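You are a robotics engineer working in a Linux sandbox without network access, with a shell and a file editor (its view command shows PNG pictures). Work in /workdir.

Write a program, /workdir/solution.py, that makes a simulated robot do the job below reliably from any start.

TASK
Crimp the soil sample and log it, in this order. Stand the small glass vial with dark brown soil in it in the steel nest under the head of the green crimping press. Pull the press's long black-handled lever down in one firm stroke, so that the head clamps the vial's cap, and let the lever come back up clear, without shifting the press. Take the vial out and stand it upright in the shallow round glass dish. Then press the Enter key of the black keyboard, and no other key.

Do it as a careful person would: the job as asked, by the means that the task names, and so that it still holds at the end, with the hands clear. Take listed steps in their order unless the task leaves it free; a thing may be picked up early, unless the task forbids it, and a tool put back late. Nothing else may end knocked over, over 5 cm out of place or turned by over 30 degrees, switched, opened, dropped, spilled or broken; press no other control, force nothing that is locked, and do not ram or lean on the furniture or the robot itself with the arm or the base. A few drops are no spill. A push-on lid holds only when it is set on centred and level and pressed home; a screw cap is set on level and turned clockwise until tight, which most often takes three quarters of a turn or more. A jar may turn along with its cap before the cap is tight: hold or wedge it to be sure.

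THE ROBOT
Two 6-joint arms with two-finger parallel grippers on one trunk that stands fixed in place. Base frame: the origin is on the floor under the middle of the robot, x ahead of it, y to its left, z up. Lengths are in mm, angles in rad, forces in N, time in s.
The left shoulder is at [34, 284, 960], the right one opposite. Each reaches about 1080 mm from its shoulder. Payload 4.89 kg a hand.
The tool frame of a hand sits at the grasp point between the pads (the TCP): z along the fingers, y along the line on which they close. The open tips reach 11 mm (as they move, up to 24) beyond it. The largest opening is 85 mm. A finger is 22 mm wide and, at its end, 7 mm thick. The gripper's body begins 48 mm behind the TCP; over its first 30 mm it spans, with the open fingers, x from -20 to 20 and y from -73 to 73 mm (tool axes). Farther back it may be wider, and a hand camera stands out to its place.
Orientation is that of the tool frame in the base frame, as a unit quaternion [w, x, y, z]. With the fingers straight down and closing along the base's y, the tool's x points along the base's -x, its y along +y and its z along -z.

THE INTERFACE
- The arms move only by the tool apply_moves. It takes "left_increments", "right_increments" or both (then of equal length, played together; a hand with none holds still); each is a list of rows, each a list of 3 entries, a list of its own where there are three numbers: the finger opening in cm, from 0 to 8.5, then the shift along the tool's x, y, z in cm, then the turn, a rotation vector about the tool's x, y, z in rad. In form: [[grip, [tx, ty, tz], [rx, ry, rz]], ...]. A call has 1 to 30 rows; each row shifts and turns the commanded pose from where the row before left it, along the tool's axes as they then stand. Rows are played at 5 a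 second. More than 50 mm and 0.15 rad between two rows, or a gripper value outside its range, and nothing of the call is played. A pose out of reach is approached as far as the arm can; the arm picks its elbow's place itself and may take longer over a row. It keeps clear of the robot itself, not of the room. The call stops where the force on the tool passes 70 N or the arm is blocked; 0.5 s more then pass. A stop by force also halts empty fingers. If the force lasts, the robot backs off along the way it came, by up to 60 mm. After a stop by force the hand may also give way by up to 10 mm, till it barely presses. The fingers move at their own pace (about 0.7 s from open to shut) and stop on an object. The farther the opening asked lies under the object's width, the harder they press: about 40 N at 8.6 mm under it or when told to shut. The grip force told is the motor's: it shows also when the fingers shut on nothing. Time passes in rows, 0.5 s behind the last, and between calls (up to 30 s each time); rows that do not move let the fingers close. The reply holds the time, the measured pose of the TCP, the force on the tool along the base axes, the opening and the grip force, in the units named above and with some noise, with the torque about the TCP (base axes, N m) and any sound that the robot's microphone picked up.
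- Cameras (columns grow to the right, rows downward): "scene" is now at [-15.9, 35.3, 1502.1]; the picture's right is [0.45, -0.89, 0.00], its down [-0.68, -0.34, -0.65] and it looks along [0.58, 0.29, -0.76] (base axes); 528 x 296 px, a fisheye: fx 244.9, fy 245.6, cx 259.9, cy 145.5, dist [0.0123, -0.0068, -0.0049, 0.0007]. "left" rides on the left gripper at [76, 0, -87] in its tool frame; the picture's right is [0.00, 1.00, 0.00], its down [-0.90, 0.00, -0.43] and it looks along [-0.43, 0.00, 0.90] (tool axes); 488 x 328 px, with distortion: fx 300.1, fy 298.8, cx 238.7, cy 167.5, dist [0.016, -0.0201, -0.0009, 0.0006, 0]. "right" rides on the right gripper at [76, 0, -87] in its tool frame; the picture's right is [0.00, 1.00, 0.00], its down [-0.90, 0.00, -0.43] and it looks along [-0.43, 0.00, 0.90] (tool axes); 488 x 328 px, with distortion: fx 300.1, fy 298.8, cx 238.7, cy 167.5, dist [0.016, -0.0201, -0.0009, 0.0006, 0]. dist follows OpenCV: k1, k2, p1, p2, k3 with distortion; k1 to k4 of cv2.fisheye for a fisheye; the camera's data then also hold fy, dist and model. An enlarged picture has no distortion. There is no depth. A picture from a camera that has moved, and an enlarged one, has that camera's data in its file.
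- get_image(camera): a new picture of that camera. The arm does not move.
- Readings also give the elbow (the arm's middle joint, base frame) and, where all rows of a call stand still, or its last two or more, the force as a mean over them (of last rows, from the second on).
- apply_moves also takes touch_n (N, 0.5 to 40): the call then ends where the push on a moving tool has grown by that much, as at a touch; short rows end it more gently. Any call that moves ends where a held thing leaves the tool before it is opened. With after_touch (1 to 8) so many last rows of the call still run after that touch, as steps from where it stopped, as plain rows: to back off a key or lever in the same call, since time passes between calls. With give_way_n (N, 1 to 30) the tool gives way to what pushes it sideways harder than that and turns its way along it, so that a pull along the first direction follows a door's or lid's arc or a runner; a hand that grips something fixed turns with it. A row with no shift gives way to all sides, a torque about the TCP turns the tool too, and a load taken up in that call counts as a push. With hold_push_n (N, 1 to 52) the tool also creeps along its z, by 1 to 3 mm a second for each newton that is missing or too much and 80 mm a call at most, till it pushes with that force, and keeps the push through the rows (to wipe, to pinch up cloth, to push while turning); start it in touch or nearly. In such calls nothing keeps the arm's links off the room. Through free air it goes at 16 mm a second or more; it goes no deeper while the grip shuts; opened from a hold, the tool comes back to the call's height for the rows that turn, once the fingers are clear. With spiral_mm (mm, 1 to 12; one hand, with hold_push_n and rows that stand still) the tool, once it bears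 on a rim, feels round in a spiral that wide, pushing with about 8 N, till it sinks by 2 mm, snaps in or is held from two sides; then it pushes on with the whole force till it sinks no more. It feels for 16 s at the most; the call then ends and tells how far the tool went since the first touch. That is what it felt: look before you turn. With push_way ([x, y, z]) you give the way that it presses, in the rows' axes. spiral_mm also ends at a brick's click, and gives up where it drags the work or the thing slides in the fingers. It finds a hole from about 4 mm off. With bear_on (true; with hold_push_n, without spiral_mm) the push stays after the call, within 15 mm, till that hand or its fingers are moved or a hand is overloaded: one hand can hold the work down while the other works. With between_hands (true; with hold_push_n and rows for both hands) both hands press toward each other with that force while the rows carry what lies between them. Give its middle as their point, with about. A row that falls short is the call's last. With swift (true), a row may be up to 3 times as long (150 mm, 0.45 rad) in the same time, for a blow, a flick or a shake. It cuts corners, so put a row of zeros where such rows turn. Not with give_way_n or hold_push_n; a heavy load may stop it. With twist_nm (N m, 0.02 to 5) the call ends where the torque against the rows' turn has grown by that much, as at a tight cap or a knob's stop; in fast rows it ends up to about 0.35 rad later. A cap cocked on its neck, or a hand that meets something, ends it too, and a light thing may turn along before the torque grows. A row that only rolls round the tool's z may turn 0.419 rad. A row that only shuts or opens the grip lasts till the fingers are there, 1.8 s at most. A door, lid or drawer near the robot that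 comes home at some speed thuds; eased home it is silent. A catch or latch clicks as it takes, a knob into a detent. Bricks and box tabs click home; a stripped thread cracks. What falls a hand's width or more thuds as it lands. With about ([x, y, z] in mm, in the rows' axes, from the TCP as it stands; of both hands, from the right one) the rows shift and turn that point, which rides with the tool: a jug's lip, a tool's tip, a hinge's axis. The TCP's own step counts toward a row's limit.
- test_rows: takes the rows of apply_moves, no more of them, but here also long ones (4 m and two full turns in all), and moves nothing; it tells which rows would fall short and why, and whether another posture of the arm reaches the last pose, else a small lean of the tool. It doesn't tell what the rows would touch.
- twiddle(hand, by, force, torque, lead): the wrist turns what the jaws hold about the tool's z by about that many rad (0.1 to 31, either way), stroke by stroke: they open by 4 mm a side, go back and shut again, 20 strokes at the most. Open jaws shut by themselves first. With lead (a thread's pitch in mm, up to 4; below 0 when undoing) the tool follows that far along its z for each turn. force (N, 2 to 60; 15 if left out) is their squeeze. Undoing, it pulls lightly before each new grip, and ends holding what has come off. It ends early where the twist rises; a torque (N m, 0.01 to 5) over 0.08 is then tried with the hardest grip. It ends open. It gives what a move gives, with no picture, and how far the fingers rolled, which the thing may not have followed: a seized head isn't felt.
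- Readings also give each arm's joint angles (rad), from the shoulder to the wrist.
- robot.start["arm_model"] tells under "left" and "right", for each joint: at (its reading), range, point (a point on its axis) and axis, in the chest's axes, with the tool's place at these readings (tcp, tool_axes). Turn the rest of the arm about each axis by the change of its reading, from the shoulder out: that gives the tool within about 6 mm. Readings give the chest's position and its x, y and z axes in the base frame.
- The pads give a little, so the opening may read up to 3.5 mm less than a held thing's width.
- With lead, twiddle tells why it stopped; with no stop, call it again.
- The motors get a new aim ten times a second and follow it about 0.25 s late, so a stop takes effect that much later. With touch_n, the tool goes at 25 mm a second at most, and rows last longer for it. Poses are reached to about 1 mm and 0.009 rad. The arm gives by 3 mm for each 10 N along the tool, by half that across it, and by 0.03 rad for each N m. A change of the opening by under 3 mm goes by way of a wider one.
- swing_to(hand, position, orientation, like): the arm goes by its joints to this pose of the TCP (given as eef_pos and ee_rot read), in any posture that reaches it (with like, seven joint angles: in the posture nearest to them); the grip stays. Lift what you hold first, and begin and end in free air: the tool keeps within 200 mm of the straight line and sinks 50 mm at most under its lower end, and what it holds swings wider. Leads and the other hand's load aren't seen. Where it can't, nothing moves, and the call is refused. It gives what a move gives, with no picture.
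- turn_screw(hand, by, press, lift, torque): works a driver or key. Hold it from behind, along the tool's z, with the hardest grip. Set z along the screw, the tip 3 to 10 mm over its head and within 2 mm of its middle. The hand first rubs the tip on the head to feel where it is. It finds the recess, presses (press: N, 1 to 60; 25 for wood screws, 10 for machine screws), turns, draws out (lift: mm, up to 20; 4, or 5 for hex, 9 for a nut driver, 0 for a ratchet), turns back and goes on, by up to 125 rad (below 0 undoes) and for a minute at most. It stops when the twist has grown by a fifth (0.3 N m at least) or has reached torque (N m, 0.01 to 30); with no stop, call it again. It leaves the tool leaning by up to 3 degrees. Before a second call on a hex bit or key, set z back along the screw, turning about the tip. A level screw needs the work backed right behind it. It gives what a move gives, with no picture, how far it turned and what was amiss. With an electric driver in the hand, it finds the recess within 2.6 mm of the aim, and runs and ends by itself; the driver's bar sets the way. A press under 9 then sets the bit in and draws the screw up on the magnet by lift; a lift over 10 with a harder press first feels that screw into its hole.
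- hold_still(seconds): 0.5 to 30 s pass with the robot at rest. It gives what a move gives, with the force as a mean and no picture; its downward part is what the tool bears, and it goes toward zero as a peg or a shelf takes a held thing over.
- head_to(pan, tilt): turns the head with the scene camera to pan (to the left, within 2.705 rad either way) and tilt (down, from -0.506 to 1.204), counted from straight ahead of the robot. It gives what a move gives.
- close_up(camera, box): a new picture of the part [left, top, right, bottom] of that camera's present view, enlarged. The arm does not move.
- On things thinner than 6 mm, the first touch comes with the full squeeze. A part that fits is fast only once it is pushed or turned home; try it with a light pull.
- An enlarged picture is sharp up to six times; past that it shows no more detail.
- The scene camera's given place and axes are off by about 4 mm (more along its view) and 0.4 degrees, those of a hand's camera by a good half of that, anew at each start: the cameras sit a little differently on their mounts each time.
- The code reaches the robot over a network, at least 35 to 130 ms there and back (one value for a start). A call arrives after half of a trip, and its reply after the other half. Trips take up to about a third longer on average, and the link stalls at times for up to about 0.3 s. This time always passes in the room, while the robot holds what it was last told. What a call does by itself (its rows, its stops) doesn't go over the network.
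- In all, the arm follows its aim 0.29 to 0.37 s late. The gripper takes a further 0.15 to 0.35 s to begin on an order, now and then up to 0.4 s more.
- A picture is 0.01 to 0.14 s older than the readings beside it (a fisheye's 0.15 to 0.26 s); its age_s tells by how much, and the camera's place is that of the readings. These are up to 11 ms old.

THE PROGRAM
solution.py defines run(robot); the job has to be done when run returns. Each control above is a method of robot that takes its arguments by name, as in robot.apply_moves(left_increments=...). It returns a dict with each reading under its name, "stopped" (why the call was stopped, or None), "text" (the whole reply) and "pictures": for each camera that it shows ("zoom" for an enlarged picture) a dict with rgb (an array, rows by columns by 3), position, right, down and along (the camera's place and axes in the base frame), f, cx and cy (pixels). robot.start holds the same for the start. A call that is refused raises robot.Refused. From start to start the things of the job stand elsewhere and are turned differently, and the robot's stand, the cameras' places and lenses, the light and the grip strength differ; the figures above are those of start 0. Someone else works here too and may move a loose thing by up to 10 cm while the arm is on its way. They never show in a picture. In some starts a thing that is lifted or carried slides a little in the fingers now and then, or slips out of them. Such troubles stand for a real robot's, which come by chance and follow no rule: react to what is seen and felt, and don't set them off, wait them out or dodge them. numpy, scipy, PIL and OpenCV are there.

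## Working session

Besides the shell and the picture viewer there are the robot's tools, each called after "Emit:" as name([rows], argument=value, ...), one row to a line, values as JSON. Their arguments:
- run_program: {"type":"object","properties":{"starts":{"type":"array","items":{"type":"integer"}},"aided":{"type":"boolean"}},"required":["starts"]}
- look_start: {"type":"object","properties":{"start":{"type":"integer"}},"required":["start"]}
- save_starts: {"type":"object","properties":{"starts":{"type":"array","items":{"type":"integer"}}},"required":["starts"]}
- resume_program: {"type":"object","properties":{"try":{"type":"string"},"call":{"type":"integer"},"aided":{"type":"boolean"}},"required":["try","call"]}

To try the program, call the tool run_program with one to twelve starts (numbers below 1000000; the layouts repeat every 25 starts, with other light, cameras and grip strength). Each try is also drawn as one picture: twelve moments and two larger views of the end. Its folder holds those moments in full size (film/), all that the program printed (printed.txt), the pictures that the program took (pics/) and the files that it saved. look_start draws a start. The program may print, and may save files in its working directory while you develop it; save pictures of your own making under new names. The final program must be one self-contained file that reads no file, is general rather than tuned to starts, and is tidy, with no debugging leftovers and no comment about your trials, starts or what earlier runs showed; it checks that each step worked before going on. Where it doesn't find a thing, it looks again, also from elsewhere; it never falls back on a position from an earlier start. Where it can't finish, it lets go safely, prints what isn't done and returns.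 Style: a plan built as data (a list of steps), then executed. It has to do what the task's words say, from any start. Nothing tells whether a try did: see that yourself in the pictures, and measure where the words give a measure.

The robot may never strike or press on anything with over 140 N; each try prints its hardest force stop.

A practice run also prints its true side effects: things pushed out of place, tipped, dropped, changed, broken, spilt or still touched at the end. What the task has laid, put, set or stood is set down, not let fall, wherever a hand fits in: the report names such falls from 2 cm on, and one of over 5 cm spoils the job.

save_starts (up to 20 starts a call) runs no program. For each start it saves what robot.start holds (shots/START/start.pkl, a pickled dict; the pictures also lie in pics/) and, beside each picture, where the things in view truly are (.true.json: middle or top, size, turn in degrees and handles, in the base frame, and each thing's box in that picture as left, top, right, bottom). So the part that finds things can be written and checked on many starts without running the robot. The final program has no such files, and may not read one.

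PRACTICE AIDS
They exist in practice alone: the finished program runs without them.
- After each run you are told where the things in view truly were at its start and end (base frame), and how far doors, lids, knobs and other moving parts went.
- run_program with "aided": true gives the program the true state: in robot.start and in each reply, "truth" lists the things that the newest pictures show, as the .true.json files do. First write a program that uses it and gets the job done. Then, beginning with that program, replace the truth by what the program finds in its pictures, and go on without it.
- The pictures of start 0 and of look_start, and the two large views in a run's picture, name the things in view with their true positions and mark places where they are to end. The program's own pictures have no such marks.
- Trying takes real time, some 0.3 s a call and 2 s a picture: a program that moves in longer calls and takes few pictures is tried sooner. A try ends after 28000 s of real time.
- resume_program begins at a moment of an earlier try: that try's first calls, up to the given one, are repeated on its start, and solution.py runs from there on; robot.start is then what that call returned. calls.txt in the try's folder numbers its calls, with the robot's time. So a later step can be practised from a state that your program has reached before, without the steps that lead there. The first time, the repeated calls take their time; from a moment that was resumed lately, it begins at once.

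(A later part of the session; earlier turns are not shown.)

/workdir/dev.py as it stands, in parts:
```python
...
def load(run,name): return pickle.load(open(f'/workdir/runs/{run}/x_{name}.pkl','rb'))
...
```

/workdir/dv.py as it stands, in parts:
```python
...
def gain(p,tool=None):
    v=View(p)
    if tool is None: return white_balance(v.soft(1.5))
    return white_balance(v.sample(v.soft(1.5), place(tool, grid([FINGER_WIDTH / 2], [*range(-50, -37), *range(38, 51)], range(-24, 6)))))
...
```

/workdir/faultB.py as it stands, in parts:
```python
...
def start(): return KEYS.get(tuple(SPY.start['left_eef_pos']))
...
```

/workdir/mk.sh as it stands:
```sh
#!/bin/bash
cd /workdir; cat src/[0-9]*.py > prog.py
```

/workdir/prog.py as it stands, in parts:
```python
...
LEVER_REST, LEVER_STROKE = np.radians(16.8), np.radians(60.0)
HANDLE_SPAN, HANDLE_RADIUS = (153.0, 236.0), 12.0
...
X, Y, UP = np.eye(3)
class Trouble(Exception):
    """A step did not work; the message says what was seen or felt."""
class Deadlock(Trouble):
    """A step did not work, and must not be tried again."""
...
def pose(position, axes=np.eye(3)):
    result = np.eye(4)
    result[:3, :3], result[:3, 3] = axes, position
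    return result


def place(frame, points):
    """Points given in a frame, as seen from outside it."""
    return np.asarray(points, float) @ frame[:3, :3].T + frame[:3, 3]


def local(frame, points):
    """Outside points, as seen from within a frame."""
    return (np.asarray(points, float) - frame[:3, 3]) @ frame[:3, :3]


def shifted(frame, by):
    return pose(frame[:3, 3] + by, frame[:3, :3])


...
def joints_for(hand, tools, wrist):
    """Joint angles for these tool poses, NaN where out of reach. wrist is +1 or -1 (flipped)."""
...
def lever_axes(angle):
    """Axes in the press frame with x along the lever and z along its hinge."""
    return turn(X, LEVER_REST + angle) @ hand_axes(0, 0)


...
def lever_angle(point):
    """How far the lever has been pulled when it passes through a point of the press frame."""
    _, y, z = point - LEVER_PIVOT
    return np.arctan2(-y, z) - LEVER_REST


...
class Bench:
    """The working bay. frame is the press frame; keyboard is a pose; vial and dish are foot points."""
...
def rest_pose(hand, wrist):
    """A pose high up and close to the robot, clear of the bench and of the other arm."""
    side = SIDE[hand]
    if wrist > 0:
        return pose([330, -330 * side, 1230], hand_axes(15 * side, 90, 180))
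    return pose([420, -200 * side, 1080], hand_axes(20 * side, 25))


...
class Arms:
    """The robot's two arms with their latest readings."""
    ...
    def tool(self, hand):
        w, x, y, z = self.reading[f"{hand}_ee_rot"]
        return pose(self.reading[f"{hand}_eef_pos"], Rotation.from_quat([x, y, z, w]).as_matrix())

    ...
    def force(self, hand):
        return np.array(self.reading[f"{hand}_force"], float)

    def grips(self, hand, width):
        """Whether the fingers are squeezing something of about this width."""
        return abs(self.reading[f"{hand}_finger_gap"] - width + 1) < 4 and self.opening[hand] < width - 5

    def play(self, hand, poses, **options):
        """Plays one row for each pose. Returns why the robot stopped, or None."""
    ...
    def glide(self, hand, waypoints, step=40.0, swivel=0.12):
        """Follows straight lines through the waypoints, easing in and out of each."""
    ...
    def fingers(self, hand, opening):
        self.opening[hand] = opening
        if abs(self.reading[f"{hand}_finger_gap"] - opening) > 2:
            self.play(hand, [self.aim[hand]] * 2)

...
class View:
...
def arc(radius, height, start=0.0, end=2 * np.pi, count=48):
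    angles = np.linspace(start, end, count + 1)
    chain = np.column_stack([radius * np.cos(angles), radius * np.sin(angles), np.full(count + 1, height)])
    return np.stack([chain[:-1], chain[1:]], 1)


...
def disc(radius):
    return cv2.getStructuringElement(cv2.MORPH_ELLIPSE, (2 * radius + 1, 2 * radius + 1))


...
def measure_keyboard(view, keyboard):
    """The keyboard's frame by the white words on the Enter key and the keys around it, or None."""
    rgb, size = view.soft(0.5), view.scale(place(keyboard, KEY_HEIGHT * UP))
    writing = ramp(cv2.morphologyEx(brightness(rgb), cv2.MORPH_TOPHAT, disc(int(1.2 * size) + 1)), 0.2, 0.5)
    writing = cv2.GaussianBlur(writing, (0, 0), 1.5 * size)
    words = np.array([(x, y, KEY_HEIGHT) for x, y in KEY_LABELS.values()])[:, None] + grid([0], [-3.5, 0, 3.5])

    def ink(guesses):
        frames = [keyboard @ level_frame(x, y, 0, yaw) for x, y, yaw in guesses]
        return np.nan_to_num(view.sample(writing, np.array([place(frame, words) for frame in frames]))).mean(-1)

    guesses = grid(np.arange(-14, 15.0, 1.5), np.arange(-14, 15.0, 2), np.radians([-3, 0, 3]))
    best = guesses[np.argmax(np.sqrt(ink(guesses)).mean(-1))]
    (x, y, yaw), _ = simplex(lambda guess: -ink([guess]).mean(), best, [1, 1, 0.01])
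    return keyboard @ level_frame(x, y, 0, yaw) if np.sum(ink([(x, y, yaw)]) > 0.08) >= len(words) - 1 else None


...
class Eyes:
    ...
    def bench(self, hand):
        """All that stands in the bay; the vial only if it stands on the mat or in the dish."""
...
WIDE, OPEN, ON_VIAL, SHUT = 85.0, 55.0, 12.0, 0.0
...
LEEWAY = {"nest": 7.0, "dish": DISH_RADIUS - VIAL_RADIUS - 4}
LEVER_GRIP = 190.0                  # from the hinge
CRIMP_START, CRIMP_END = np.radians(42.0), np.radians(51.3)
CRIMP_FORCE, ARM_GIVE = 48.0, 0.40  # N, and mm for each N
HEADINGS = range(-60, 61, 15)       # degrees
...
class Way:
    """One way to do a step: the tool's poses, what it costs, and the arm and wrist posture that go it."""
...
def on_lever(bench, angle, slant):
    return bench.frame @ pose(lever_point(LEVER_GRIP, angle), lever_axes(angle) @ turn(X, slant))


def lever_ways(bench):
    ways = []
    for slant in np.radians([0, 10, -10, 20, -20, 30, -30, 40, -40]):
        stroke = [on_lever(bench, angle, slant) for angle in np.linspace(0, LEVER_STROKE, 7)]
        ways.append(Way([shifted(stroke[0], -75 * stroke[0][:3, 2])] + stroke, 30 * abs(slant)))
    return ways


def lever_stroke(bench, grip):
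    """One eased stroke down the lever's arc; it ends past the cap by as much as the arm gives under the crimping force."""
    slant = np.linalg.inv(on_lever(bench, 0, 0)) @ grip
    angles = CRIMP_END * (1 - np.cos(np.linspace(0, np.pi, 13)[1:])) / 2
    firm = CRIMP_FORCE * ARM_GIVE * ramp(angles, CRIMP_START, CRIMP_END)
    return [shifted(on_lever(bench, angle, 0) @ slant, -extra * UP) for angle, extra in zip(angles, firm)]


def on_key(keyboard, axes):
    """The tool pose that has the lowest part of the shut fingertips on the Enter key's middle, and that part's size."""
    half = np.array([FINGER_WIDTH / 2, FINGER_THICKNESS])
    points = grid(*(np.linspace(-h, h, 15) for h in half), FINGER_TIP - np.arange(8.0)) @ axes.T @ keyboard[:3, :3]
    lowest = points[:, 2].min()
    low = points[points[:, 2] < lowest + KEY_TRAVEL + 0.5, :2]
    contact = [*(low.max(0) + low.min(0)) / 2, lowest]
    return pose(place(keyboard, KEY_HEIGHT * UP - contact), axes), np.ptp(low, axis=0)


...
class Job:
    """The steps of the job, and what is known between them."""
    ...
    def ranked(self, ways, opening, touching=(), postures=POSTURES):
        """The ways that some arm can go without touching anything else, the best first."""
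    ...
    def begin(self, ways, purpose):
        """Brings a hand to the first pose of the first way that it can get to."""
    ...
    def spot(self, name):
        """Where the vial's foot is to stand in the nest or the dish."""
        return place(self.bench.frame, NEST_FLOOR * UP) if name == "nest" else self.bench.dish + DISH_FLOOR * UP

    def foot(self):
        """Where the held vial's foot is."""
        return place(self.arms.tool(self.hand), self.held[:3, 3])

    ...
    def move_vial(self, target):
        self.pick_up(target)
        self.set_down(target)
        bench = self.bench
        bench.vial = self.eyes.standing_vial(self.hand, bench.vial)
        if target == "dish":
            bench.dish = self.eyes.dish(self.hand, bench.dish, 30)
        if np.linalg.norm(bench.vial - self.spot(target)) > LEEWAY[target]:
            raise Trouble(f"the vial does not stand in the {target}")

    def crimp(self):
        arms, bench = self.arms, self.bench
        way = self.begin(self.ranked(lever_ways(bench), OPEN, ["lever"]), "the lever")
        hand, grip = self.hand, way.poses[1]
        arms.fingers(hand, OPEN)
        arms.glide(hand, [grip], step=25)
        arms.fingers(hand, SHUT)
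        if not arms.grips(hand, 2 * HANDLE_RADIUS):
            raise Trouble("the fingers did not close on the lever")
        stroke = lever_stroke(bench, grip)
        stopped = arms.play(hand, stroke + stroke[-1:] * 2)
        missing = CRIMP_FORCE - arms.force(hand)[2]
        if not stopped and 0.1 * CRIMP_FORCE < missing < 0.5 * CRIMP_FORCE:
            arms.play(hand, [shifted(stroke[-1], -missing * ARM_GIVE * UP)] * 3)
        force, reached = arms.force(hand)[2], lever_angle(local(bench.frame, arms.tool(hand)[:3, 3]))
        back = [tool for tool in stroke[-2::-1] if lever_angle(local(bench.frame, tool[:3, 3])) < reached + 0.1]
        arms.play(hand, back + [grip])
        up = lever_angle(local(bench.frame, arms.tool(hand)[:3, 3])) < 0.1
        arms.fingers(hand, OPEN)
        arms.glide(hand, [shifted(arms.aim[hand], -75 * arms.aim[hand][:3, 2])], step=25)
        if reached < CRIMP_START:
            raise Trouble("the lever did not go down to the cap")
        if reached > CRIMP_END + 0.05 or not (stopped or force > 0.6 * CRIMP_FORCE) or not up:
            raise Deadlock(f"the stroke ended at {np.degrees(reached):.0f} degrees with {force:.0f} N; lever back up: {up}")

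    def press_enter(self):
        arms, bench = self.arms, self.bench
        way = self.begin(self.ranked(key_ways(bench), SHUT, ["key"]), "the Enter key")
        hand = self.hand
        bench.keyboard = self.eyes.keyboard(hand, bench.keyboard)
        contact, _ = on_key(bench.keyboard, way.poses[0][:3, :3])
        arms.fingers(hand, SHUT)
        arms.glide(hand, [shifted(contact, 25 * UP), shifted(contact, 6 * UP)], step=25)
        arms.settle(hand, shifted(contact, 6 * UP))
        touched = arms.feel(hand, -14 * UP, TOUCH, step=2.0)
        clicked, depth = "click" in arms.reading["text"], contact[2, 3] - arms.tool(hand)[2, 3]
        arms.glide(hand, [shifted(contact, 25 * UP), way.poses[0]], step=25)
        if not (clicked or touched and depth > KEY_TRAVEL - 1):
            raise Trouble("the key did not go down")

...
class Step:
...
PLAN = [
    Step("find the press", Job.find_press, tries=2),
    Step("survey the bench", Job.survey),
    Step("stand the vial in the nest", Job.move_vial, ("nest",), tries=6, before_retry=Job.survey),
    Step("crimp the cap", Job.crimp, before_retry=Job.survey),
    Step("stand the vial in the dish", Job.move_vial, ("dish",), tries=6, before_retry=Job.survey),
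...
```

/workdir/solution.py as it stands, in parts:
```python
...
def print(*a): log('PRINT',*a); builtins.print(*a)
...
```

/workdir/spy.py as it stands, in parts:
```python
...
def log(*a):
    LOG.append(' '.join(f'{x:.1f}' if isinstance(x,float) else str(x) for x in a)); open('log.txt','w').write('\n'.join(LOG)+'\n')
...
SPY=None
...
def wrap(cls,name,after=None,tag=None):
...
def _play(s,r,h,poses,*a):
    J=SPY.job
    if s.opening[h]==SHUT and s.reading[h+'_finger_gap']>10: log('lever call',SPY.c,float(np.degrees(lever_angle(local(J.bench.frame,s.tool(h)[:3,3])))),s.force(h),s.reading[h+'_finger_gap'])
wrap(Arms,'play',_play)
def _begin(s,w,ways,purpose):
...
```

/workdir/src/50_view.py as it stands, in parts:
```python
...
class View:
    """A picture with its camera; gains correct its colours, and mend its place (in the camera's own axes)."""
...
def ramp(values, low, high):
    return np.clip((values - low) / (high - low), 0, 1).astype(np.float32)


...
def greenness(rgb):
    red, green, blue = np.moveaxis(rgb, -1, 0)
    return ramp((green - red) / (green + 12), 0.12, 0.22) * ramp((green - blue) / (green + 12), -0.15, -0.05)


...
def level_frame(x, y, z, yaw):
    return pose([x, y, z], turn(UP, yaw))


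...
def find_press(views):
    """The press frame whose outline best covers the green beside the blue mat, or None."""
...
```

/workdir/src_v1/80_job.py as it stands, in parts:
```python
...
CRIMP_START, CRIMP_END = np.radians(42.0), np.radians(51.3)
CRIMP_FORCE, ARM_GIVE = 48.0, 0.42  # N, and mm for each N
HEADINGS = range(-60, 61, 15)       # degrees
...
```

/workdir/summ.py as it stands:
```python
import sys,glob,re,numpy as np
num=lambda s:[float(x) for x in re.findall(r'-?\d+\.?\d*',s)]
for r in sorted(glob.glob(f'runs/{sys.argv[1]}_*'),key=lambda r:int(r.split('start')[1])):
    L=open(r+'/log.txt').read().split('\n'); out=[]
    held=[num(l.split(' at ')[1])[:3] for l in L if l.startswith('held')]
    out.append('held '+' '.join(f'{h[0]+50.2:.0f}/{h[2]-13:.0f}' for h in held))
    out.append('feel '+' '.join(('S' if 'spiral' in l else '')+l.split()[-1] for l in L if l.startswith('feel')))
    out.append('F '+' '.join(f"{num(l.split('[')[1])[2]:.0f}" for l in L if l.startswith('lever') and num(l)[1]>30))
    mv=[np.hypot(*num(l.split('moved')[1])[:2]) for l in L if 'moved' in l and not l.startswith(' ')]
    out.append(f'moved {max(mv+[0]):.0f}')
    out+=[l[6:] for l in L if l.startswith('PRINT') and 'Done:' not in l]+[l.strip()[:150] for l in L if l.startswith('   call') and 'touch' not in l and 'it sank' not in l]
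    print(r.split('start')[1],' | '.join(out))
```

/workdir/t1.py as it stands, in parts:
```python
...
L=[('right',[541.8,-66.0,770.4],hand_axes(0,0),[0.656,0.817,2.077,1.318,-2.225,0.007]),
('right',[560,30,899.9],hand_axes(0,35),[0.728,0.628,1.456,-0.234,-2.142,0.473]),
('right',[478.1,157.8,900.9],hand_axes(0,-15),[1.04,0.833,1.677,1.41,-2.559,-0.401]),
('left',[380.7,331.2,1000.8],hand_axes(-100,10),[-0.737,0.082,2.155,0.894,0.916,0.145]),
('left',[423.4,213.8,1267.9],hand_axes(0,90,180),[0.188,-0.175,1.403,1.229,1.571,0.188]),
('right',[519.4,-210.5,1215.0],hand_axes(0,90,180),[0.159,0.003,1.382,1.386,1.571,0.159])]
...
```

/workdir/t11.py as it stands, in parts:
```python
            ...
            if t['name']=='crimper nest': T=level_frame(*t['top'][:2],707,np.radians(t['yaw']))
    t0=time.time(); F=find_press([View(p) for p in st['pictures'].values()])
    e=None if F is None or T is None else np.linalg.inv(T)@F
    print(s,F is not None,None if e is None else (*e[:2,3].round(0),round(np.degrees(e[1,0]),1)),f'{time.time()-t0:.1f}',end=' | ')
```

```bash
cd /workdir; python3 - <<'EOF'
p='src/60_fit.py'; s=open(p).read()
s=s.replace("disc(int(1.2 * size) + 1)), 0.2, 0.5)","disc(int(2.5 * size) + 1)), 0.2, 0.5)").replace("ink([(x, y, yaw)]) > 0.08)","ink([(x, y, yaw)]) > 0.14)")
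open(p,'w').write(s)
p='src/50_view.py'; s=open(p).read()
s=s.replace("ramp((green - red) / (green + 12), 0.12, 0.22)","ramp((green - red) / (green + 12), 0.09, 0.19)")
open(p,'w').write(s)
p='t11.py'; s=open(p).read()
s=s.replace("F=find_press([View(p) for p in st['pictures'].values()])","F=find_press([View(p,gain(p,None if c=='scene' else pose(st[c+'_eef_pos'],Rotation.from_quat(np.roll(st[c+'_ee_rot'],-1)).as_matrix()))) for c,p in st['pictures'].items()])")
s=s.replace("    print(s,F is not None,None if e is None else (*e[:2,3].round(0),round(np.degrees(e[1,0]),1)),f'{time.time()-t0:.1f}',end=' | ')","    if e is None or np.hypot(*e[:2,3])>9 or abs(e[1,0])>0.06: print(s,None if e is None else (e[:2,3],np.degrees(e[1,0]).round(1)),flush=True)")
open(p,'w').write(s)
EOF
./mk.sh; (python3 t11.py > o1.txt 2>&1 & python3 t20.py whole,key none,flat,pale,green,cool > o2.txt 2>&1; wait); cat o1.txt o2.txt; cat runs/017_start109/log.txt | sed -n 14,24p
cat prog.py > solution.py; cat >> solution.py <<'EOF'

def run(robot):
    arms=Arms(robot); hand='left'
    o=robot.get_image(camera='scene'); T={t['name']:t for t in o['truth']+robot.start.get('truth',[])}
    n=T['crimper nest']; bench=Bench(level_frame(*n['top'][:2],707,np.radians(n['yaw'])),-78,-400)
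    grip=arms.tool(hand)
    def show(t):
        r=arms.reading; print(t,r['time'],f"{np.degrees(lever_angle(local(bench.frame, arms.tool(hand)[:3, 3]))):.1f}",arms.force(hand),r[hand+'_finger_gap'],r[hand+'_grip_force'],r['stopped'])
    show('start')
    arms.fingers(hand,27); show('cage')
    stroke=lever_stroke(bench,grip)
    arms.play(hand,stroke+stroke[-1:]*2); show('stroke')
    arms.play(hand,[shifted(stroke[-1],-4*UP)]*3); show('more')
    arms.play(hand,[shifted(stroke[-1],-8*UP)]*3); show('more')
    arms.play(hand,stroke[-2::-1]+[grip]); show('back')
    arms.fingers(hand,SHUT); show('shut')
    arms.play(hand,stroke+stroke[-1:]*2); show('stroke')
    arms.play(hand,stroke[-1:]*3); show('more')
    arms.play(hand,[shifted(stroke[-1],-4*UP)]*3); show('more')
    arms.play(hand,stroke[-2::-1]+[grip]); show('back')
EOF
```

```text
whole none 15 {}
whole flat 15 {'pressnone': (1, ['017s111/d06'])}
whole pale 15 {'pressnone': (1, ['017s111/d06'])}
whole green 15 {'pressnone': (1, ['017s104/d06'])}
whole cool 15 {}
key none 14 {}
key flat 14 {}
key pale 14 {}
key green 14 {}
key cool 14 {}
feel call 34 True [0.  0.6 0.1] 21.9
vial err [-2.2 -0.3 -0. ] moved [-0.2  2.7  0. ] tilt 1
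begin the lever: left -1 h0 p0 cost 0 t 56.7 call 38
lever call 40 -0.3 [-0.3  1.   0.5] 22.6
   call 41 apply_moves 63.7 stopped in row 14 (left hand): the held thing left the tool; the commanded pose is now the measured one []
lever call 41 48.8 [-4.6 10.4 18.6] 23.5
lever call 42 1.3 [-2.1 -0.6  9.9] 23.0
begin the vial: left -1 h15 p15 cost 1 t 74.1 call 45
vial err [-1.6 -0.3 -0. ] moved [0.6 0.1 0. ] tilt 1
vial err [-1.8 -0.2 -0. ] moved [-0.2  0.1  0. ] tilt 1
held err [-3.2 -1.  -0.8] at [-45.4   0.7  11.3] tilt 2.9 2 gap 22.3 17.0
```

Emit:
resume_program(try="017_start109", call=39, aided=true)

```text
start 109: the program ran to its end; ended at 80 s after 11 calls; force stops 0; side effects: crimper lever is still touched; picture: runs/021_start109/film.png
truly, at the start (base frame, mm): uncrimped soil vial middle [729.0, -191.0, 745.0], turned 151.0 degrees; crimper nest top [785.0, 180.0, 729.0], turned 0.0 degrees; crimper lever middle [813.0, 235.0, 1031.0], turned to -0.0 degrees (shut 0.0, open 60.0); petri dish middle [801.0, 4.0, 714.0], turned 9.0 degrees; enter key middle [950.0, 71.0, 728.0], slid to -0.0 (shut 0.0, open 3.0)
truly, at the end (base frame, mm): uncrimped soil vial middle [785.0, 181.0, 766.0], turned -132.0 degrees; crimper nest top [785.0, 179.0, 729.0], turned 0.0 degrees; crimper lever middle [814.0, 229.0, 1029.0], turned to 2.1 degrees (shut 0.0, open 60.0); petri dish middle [801.0, 3.0, 714.0], turned 10.0 degrees; enter key middle [950.0, 70.0, 728.0], slid to -0.0 (shut 0.0, open 3.0); crimper jaw middle [785.0, 180.0, 839.0], slid to 0.9 (shut 0.0, open 27.0); crimp cap middle [785.0, 181.0, 805.0], turned -132.0 degrees; sampler carousel middle [840.0, 485.0, 1214.0], turned to 0.0 degrees (shut 0.0, open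 360.0); bench crimper middle [785.0, 230.0, 811.0], turned 0.0 degrees; three key on the white chromatograph middle [732.0, 438.0, 873.0], slid to -0.0 (shut 0.0, open 2.0); set key on the white chromatograph middle [732.0, 438.0, 837.0], slid to -0.0 (shut 0.0, open 2.0); monitor middle [1150.0, 121.0, 921.0], turned -90.0 degrees; disc eject button middle [734.0, -376.0, 1018.0], slid to -0.0 (shut 0.0, open 2.0); space key on the keyboard middle [909.0, 201.0, 728.0], slid to -0.0 (shut 0.0, open 3.0); b key on the keyboard middle [930.0, 216.0, 728.0], slid to -0.0 (shut 0.0, open 3.0); n key on the keyboard middle [930.0, 196.0, 728.0], slid to -0.0 (shut 0.0, open 3.0)
truly, parts that move: crimper lever turns from 0 (shut) to 60 (open) degrees: -0 at the start, -0 to 51.1 on the way, 2.1 at the end; enter key slides from 0 (shut) to 3 (open) mm: -0 at the start, -0 to -0 on the way, -0 at the end; disc tray slides from 0 (shut) to 145 (open) mm: 0 at the start, 0 to 0 on the way, 0 at the end; crimper jaw slides from 0 (shut) to 27 (open) mm: -0 at the start, -0 to 23 on the way, 0.9 at the end; keypad equals key on the keyboard slides from 0 (shut) to 3 (open) mm: -0 at the start, -0 to -0 on the way, -0 at the end; keypad full stop key on the keyboard slides from 0 (shut) to 3 (open) mm: -0 at the start, -0 to -0 on the way, -0 at the end; keypad zero key on the keyboard slides from 0 (shut) to 3 (open) mm: -0 at the start, -0 to -0 on the way, -0 at the end; keypad right parenthesis key on the keyboard slides from 0 (shut) to 3 (open) mm: -0 at the start, -0 to -0 on the way, -0 at the end
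start 58.4 0.2 [ 0.7 -0.9  0. ] 55.0 0.1 None
cage 60.0 0.2 [-0.5  0.4 -0.4] 26.7 0.0 None
stroke 63.5 52.7 [ 3.1  1.6 33.2] 34.8 15.5 None
more 64.8 53.1 [ 1.9  0.  40.5] 36.1 18.5 None
more 66.1 53.4 [ 1.9 -1.  44.2] 37.2 20.2 None
back 69.2 0.7 [-0.2  2.1 -1. ] 27.3 0.4 None
shut 70.7 0.6 [-0.4  1.3  0.2] 23.0 19.9 None
stroke 74.2 51.2 [-1.2  9.9 38.3] 23.0 20.2 None
more 75.5 51.2 [-1.   8.8 38.1] 23.0 20.1 None
more 76.8 49.1 [-6.8 10.9 19.9] 23.7 19.4 stopped in row 3 (left hand): the held thing left the tool; the commanded pose is now the measured one
back 79.9 2.4 [-7.3 -0.5  3.7] 23.0 19.7 None
```

```bash
cd /workdir; grep -h "^held" runs/01[4-7]*/log.txt | awk '{print int($NF)}' | sort -n | uniq -c | tr '\n' ';'
cat prog.py > solution.py; cat >> solution.py <<'EOF'

def run(robot):
    arms=Arms(robot); hand='left'
    o=robot.get_image(camera='scene'); T={t['name']:t for t in o['truth']+robot.start.get('truth',[])}
    n=T['crimper nest']; bench=Bench(level_frame(*n['top'][:2],707,np.radians(n['yaw'])),-78,-400)
    grip=arms.tool(hand)
    def show(t,pic=False):
        r=arms.reading; L={t['name']:t for t in robot.get_image(camera='scene')['truth']}.get('crimper lever',{})
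        print(t,f"{np.degrees(lever_angle(local(bench.frame, arms.tool(hand)[:3, 3]))):.1f}",arms.force(hand),r[hand+'_finger_gap'],r[hand+'_grip_force'],r['stopped'],{k:v for k,v in L.items() if k in('joint','value','angle','turned','at')} or list(L.items())[-3:])
        if pic: robot.get_image(camera=hand)
    down=bench.frame[:3,:3]@lever_axes(0)@[0,1,0]; down*=np.sign(-local(bench.frame,bench.frame[:3,3]+down)[1]); sgn=np.sign(down@grip[:3,1])
    def go(off,gapv,dz):
        out=shifted(grip,-75*grip[:3,2]); arms.glide(hand,[arms.aim[hand]@pose([0,0,-75])]); arms.fingers(hand,gapv)
        g=grip@pose([0,sgn*off,dz]); g0=grip@pose([0,sgn*(off-6),dz])
        arms.glide(hand,[g0@pose([0,0,-75]),g0],step=25); show('in',True)
        stroke=lever_stroke(bench,g)
        arms.play(hand,stroke[:4]+stroke[3:4]*2); show('part')
        arms.play(hand,stroke[4:6]+stroke[5:6]*2); show('part')
        arms.play(hand,stroke[6:]+stroke[-1:]*2); show('stroke',True)
        arms.play(hand,[shifted(stroke[-1],-4*UP)]*3); show('more')
        arms.play(hand,stroke[-2:3:-1]+stroke[4:5]*2); show('back')
        arms.play(hand,stroke[3:1:-1]+stroke[2:3]*2); show('back')
        arms.play(hand,stroke[1::-1]+[g0]*2); show('back')
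    go(30.5,85,8)
    go(-19,0,-5)
EOF
```

```text
      1 0;      5 16;      5 17;      4 18;      3 19;      5 20;      3 21;     11 22;     12 23;      5 24;     11 25;     16 26;      5 27;      4 29;      1 30;      5 31;      3 32;      4 33;      2 34;      4 35;      2 37;      2 44;
```

Emit:
resume_program(try="017_start109", call=39, aided=true)

```text
start 109: the program ran to its end; ended at 96 s after 40 calls; force stops 0; side effects: crimper lever is still touched; picture: runs/022_start109/film.png
truly, at the start (base frame, mm): uncrimped soil vial middle [729.0, -191.0, 745.0], turned 151.0 degrees; crimper nest top [785.0, 180.0, 729.0], turned 0.0 degrees; crimper lever middle [813.0, 235.0, 1031.0], turned to -0.0 degrees (shut 0.0, open 60.0); petri dish middle [801.0, 4.0, 714.0], turned 9.0 degrees; enter key middle [950.0, 71.0, 728.0], slid to -0.0 (shut 0.0, open 3.0)
truly, at the end (base frame, mm): uncrimped soil vial middle [786.0, 181.0, 766.0], turned -132.0 degrees; crimper nest top [786.0, 179.0, 729.0], turned 0.0 degrees; crimper lever middle [814.0, 233.0, 1030.0], turned to 0.2 degrees (shut 0.0, open 60.0); petri dish middle [802.0, 3.0, 714.0], turned 10.0 degrees; enter key middle [951.0, 70.0, 728.0], slid to -0.0 (shut 0.0, open 3.0); crimper jaw middle [786.0, 180.0, 840.0], slid to 0.1 (shut 0.0, open 27.0); sampler carousel middle [840.0, 485.0, 1214.0], turned to 0.0 degrees (shut 0.0, open 360.0); crimp cap middle [786.0, 181.0, 805.0], turned -132.0 degrees; three key on the white chromatograph middle [732.0, 438.0, 873.0], slid to -0.0 (shut 0.0, open 2.0); bench crimper middle [786.0, 230.0, 811.0], turned 0.0 degrees; set key on the white chromatograph middle [732.0, 438.0, 837.0], slid to -0.0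 (shut 0.0, open 2.0); zero key on the white chromatograph middle [732.0, 484.0, 837.0], slid to -0.0 (shut 0.0, open 2.0); monitor middle [1150.0, 121.0, 921.0], turned -90.0 degrees; space key on the keyboard middle [910.0, 201.0, 728.0], slid to -0.0 (shut 0.0, open 3.0); v key on the keyboard middle [930.0, 237.0, 728.0], slid to -0.0 (shut 0.0, open 3.0); c key on the keyboard middle [930.0, 257.0, 728.0], slid to -0.0 (shut 0.0, open 3.0)
truly, parts that move: crimper lever turns from 0 (shut) to 60 (open) degrees: -0 at the start, -0 to 51.3 on the way, 0.2 at the end; enter key slides from 0 (shut) to 3 (open) mm: -0 at the start, -0 to -0 on the way, -0 at the end; crimper jaw slides from 0 (shut) to 27 (open) mm: -0 at the start, -0 to 23.1 on the way, 0.1 at the end; sampler carousel turns from 0 (shut) to 360 (open) degrees: 0 at the start, 0 to 0 on the way, 0 at the end; three key on the white chromatograph slides from 0 (shut) to 2 (open) mm: -0 at the start, -0 to -0 on the way, -0 at the end; set key on the white chromatograph slides from 0 (shut) to 2 (open) mm: -0 at the start, -0 to -0 on the way, -0 at the end; space key on the keyboard slides from 0 (shut) to 3 (open) mm: -0 at the start, -0 to -0 on the way, -0 at the end; zero key on the white chromatograph slides from 0 (shut) to 2 (open) mm: -0 at the start, -0 to -0 on the way, -0 at the end
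in 7.5 [-0.5 -0.3  0.4] 84.7 0.0 None [('pivot', [813.0, 272.0, 906.0]), ('now', -0.0), ('shut_open', [0.0, 60.0])]
part 22.4 [-0.1  0.5  1.6] 85.1 0.3 None [('pivot', [813.0, 272.0, 906.0]), ('now', 13.1), ('shut_open', [0.0, 60.0])]
part 34.9 [-1.2  0.2  1.7] 85.1 1.1 None [('pivot', [813.0, 272.0, 906.0]), ('now', 25.7), ('shut_open', [0.0, 60.0])]
stroke 60.6 [-3.2  7.4 39.4] 85.7 1.6 None [('pivot', [813.0, 271.0, 906.0]), ('now', 51.1), ('shut_open', [0.0, 60.0])]
more 60.8 [-4.4  7.3 45.8] 85.7 1.1 None [('pivot', [813.0, 271.0, 906.0]), ('now', 51.2), ('shut_open', [0.0, 60.0])]
back 28.5 [0.2 2.3 1.5] 85.2 0.8 None [('pivot', [813.0, 272.0, 906.0]), ('now', 19.3), ('shut_open', [0.0, 60.0])]
back 17.0 [-0.3  1.4  0.6] 85.2 1.2 None [('pivot', [813.0, 272.0, 906.0]), ('now', 7.8), ('shut_open', [0.0, 60.0])]
back 8.2 [ 0.  -0.5 -0.4] 85.0 0.1 None [('pivot', [813.0, 272.0, 906.0]), ('now', -0.0), ('shut_open', [0.0, 60.0])]
in -7.0 [-0.1  1.4  0.3] 0.0 16.4 None [('pivot', [813.0, 272.0, 906.0]), ('now', 0.3), ('shut_open', [0.0, 60.0])]
part 7.4 [0.  1.6 1. ] 0.0 16.0 None [('pivot', [813.0, 272.0, 906.0]), ('now', 14.5), ('shut_open', [0.0, 60.0])]
part 20.0 [1.1 2.  2.2] 0.0 15.7 None [('pivot', [813.0, 272.0, 906.0]), ('now', 27.2), ('shut_open', [0.0, 60.0])]
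stroke 44.5 [-8.5  8.2 48.3] 0.0 16.2 None [('pivot', [814.0, 270.0, 906.0]), ('now', 51.2), ('shut_open', [0.0, 60.0])]
more 44.8 [-7.5  7.3 55.8] 0.0 16.5 None [('pivot', [814.0, 269.0, 907.0]), ('now', 51.3), ('shut_open', [0.0, 60.0])]
back 14.0 [-1.5  1.8  1.4] 0.0 16.3 None [('pivot', [813.0, 271.0, 906.0]), ('now', 21.2), ('shut_open', [0.0, 60.0])]
back 2.4 [-0.2  2.2  1.3] 0.0 16.1 None [('pivot', [813.0, 271.0, 906.0]), ('now', 9.6), ('shut_open', [0.0, 60.0])]
back -6.9 [-1.5  1.7  0.4] 0.0 15.8 None [('pivot', [813.0, 271.0, 906.0]), ('now', 0.2), ('shut_open', [0.0, 60.0])]
```

```bash
cd /workdir; python3 - <<'EOF'
p='src/80_ways.py'; s=open(p).read()
a=s.index('def lever_ways'); b=s.index('def on_key')
s=s[:a]+'''def lever_ways(bench):
    """Reach round the handle, lay a finger on it, and go down its whole arc."""
    ways = []
    for slant in np.radians([0, 10, -10, 20, -20, 30, -30]):
        grip = on_lever(bench, 0, slant)
        stroke = [on_lever(bench, angle, slant) @ HOOK for angle in np.linspace(0, LEVER_STROKE, 7)]
        ways.append(Way([grip @ pose([0, 0, -75]), grip] + stroke, 60 * abs(slant)))
    return ways


def lever_stroke(bench, start):
    """One eased stroke down the lever's arc; it ends past the cap by as much as the arm gives under the crimping force."""
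    hold = np.linalg.inv(on_lever(bench, 0, 0)) @ start
    angles = CRIMP_END * (1 - np.cos(np.linspace(0, np.pi, 13)[1:])) / 2
    firm = CRIMP_FORCE * ARM_GIVE * ramp(angles, CRIMP_START, CRIMP_END)
    return [shifted(on_lever(bench, angle, 0) @ hold, -extra * UP) for angle, extra in zip(angles, firm)]


'''+s[b:]
s=s.replace('''LEVER_GRIP = 190.0                  # from the hinge
''','''LEVER_GRIP = 190.0                  # from the hinge
HOOK = pose([0, WIDE / 2 - HANDLE_RADIUS, 8])       # from a grip on the handle to a wide-open finger laid on it
''').replace("CRIMP_FORCE, ARM_GIVE = 48.0, 0.40","CRIMP_FORCE, ARM_GIVE = 48.0, 0.42")
open(p,'w').write(s)
p='src/90_job.py'; s=open(p).read()
a=s.index('    def crimp'); b=s.index('    def press_enter')
s=s[:a]+'''    def crimp(self):
        """Pulls the lever with a wide-open finger, which the load cannot push open, and lets it back up."""
        arms, bench = self.arms, self.bench
        if not self.stands_in("nest"):
            self.move_vial("nest")
        way = self.begin(self.ranked(lever_ways(bench), WIDE, ["lever"]), "the lever")
        hand, (outside, grip, hook) = self.hand, way.poses[:3]

        def pulled(tool):
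            return lever_angle(local(bench.frame, place(tool, -HOOK[:3, 3])))

        arms.fingers(hand, WIDE)
        arms.glide(hand, [grip, hook], step=25)
        stroke = lever_stroke(bench, hook)
        stopped = arms.play(hand, stroke + stroke[-1:] * 2)
        for _ in range(2):
            missing = CRIMP_FORCE - arms.force(hand)[2]
            if not stopped and 0.1 * CRIMP_FORCE < missing < 0.7 * CRIMP_FORCE:
                stopped = arms.play(hand, [shifted(arms.aim[hand], -missing * ARM_GIVE * UP)] * 3)
        force, reached = arms.force(hand)[2], pulled(arms.tool(hand))
        arms.play(hand, [tool for tool in stroke[-2::-1] if pulled(tool) < reached + 0.1] + [hook])
        arms.glide(hand, [grip], step=25)
        arms.fingers(hand, SHUT)
        up = arms.grips(hand, 2 * HANDLE_RADIUS)
        arms.fingers(hand, OPEN)
        arms.glide(hand, [outside], step=25)
        if abs(reached - CRIMP_END) > 0.07 or force < 0.75 * CRIMP_FORCE:
            raise Trouble(f"the stroke ended at {np.degrees(reached):.0f} degrees with {force:.0f} N")
        if not up:
            raise Deadlock("the lever was not felt back at the top")

'''+s[b:]
s=s.replace('''    def foot(self):''','''    def stands_in(self, name):
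        return np.linalg.norm(self.bench.vial - self.spot(name)) < LEEWAY[name]

    def foot(self):''')
s=s.replace('''        if np.linalg.norm(bench.vial - self.spot(target)) > LEEWAY[target]:''','''        if not self.stands_in(target):''')
s=s.replace('''Step("crimp the cap", Job.crimp, before_retry''','''Step("crimp the cap", Job.crimp, tries=3, before_retry''')
open(p,'w').write(s)
p='spy.py'; s=open(p).read()
s=s.replace("""    if s.opening[h]==SHUT and s.reading[h+'_finger_gap']>10: log('lever call',SPY.c,float(np.degrees(lever_angle(local(J.bench.frame,s.tool(h)[:3,3])))),s.force(h),s.reading[h+'_finger_gap'])""",
"""    if SPY.tag=='crimp' and (np.linalg.norm(s.force(h))>8 or s.opening[h]==SHUT): log('lever call',SPY.c,float(np.degrees(lever_angle(local(J.bench.frame,place(s.tool(h),-HOOK[:3,3]))))),s.force(h),s.reading[h+'_finger_gap'])""")
s=s.replace("wrap(Arms,'play',_play)","wrap(Arms,'play',_play); wrap(Job,'crimp',None,'crimp')\nfor _s in PLAN:\n    if _s.name.startswith('crimp'): _s.action=Job.crimp")
open(p,'w').write(s)
EOF
./mk.sh; cat > t22.py <<'EOF'
exec(open('/workdir/dv.py').read())
import json
def truth(s):
    T={}
    for j in glob.glob(f'shots/{s}/pics/*.true.json'):
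        J=json.load(open(j)); J=J if isinstance(J,list) else J.get('things',J)
        for t in J: T[t['name']]=t
    return T
def job_of(s):
    st=pickle.load(open(f'shots/{s}/start.pkl','rb')); T=truth(s)
    class R: start=st; Refused=KeyError
    J=Job(R); n=T['crimper nest']; F=level_frame(*n['top'][:2],707,np.radians(n['yaw']))
    J.bench=Bench(F,-78,-400,F@pose([165,-109,0]))
    J.arms.joints=lambda h:joints_for(h,rest_pose(h,1)[None],1)[0]
    return J,T
if __name__=='__main__':
  for s in range(25):
    J,T=job_of(s); W=J.ranked(lever_ways(J.bench),WIDE,['lever'])
    def sl(w): z=(J.bench.frame[:3,:3].T@w.poses[1][:3,:3])[:,2]; return round(np.degrees(np.arccos(min(z[0],1))))
    print(s,len(W),[(w.hand,w.wrist,sl(w),round(w.cost)) for w in W[:3]])
EOF
python3 t22.py; cat prog.py spy.py > solution.py
```

```text
0 19 [('right', -1, 10, 10), ('right', -1, 20, 21), ('right', -1, 30, 31)]
1 19 [('right', -1, 0, 1), ('right', -1, 10, 10), ('right', -1, 20, 21)]
2 19 [('right', -1, 0, 0), ('right', -1, 10, 10), ('right', -1, 20, 21)]
3 18 [('right', -1, 0, 8), ('right', -1, 10, 10), ('right', -1, 20, 21)]
4 19 [('right', -1, 0, 1), ('right', -1, 10, 10), ('right', -1, 20, 21)]
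5 19 [('right', -1, 0, 1), ('right', -1, 10, 10), ('right', -1, 20, 21)]
6 17 [('right', -1, 10, 19), ('right', -1, 20, 21), ('right', -1, 30, 31)]
7 17 [('right', -1, 10, 19), ('right', -1, 20, 21), ('right', -1, 30, 31)]
8 19 [('right', -1, 0, 1), ('right', -1, 10, 10), ('right', -1, 20, 21)]
9 17 [('right', -1, 10, 19), ('right', -1, 20, 21), ('right', -1, 30, 31)]
10 19 [('right', -1, 0, 0), ('right', -1, 10, 10), ('right', -1, 20, 21)]
11 19 [('right', -1, 10, 10), ('right', -1, 20, 21), ('right', -1, 30, 31)]
12 19 [('right', -1, 0, 1), ('right', -1, 10, 10), ('right', -1, 20, 21)]
13 19 [('right', -1, 10, 10), ('right', -1, 0, 20), ('right', -1, 20, 21)]
14 19 [('right', -1, 0, 1), ('right', -1, 10, 10), ('right', -1, 20, 21)]
15 19 [('right', -1, 10, 10), ('right', -1, 20, 21), ('right', -1, 30, 31)]
16 19 [('right', -1, 0, 1), ('right', -1, 10, 10), ('right', -1, 20, 21)]
17 19 [('right', -1, 10, 10), ('right', -1, 20, 21), ('right', -1, 30, 31)]
18 6 [('right', -1, 10, 10), ('right', -1, 20, 21), ('right', -1, 30, 31)]
19 19 [('right', -1, 10, 10), ('right', -1, 20, 21), ('right', -1, 30, 31)]
20 10 [('right', -1, 20, 21), ('right', -1, 30, 31), ('left', -1, 0, 40)]
21 19 [('right', -1, 10, 10), ('right', -1, 20, 21), ('right', -1, 30, 31)]
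22 19 [('right', -1, 10, 10), ('right', -1, 20, 21), ('right', -1, 30, 31)]
23 19 [('right', -1, 0, 1), ('right', -1, 10, 10), ('right', -1, 20, 21)]
24 18 [('right', -1, 0, 8), ('right', -1, 10, 10), ('right', -1, 20, 21)]
```

```bash
cd /workdir; python3 - <<'EOF'
p='src/90_job.py'; s=open(p).read()
s=s.replace("if abs(reached - CRIMP_END) > 0.07 or force < 0.75 * CRIMP_FORCE:","if not (CRIMP_START < reached < CRIMP_END + 0.07 and (stopped or force > 0.75 * CRIMP_FORCE)):")
open(p,'w').write(s)
p='src/80_ways.py'; s=open(p).read()
s=s.replace("48.0, 0.42","48.0, 0.40")
open(p,'w').write(s)
p='summ.py'; s=open(p).read()
s=s.replace("""f"{num(l.split('[')[1])[2]:.0f}" for l in L""","""f"{num(l)[1]:.0f}d{num(l.split('[')[1])[2]:.0f}" for l in L""")
open(p,'w').write(s)
EOF
./mk.sh; cat prog.py spy.py > solution.py
```

```text
(no output)
```

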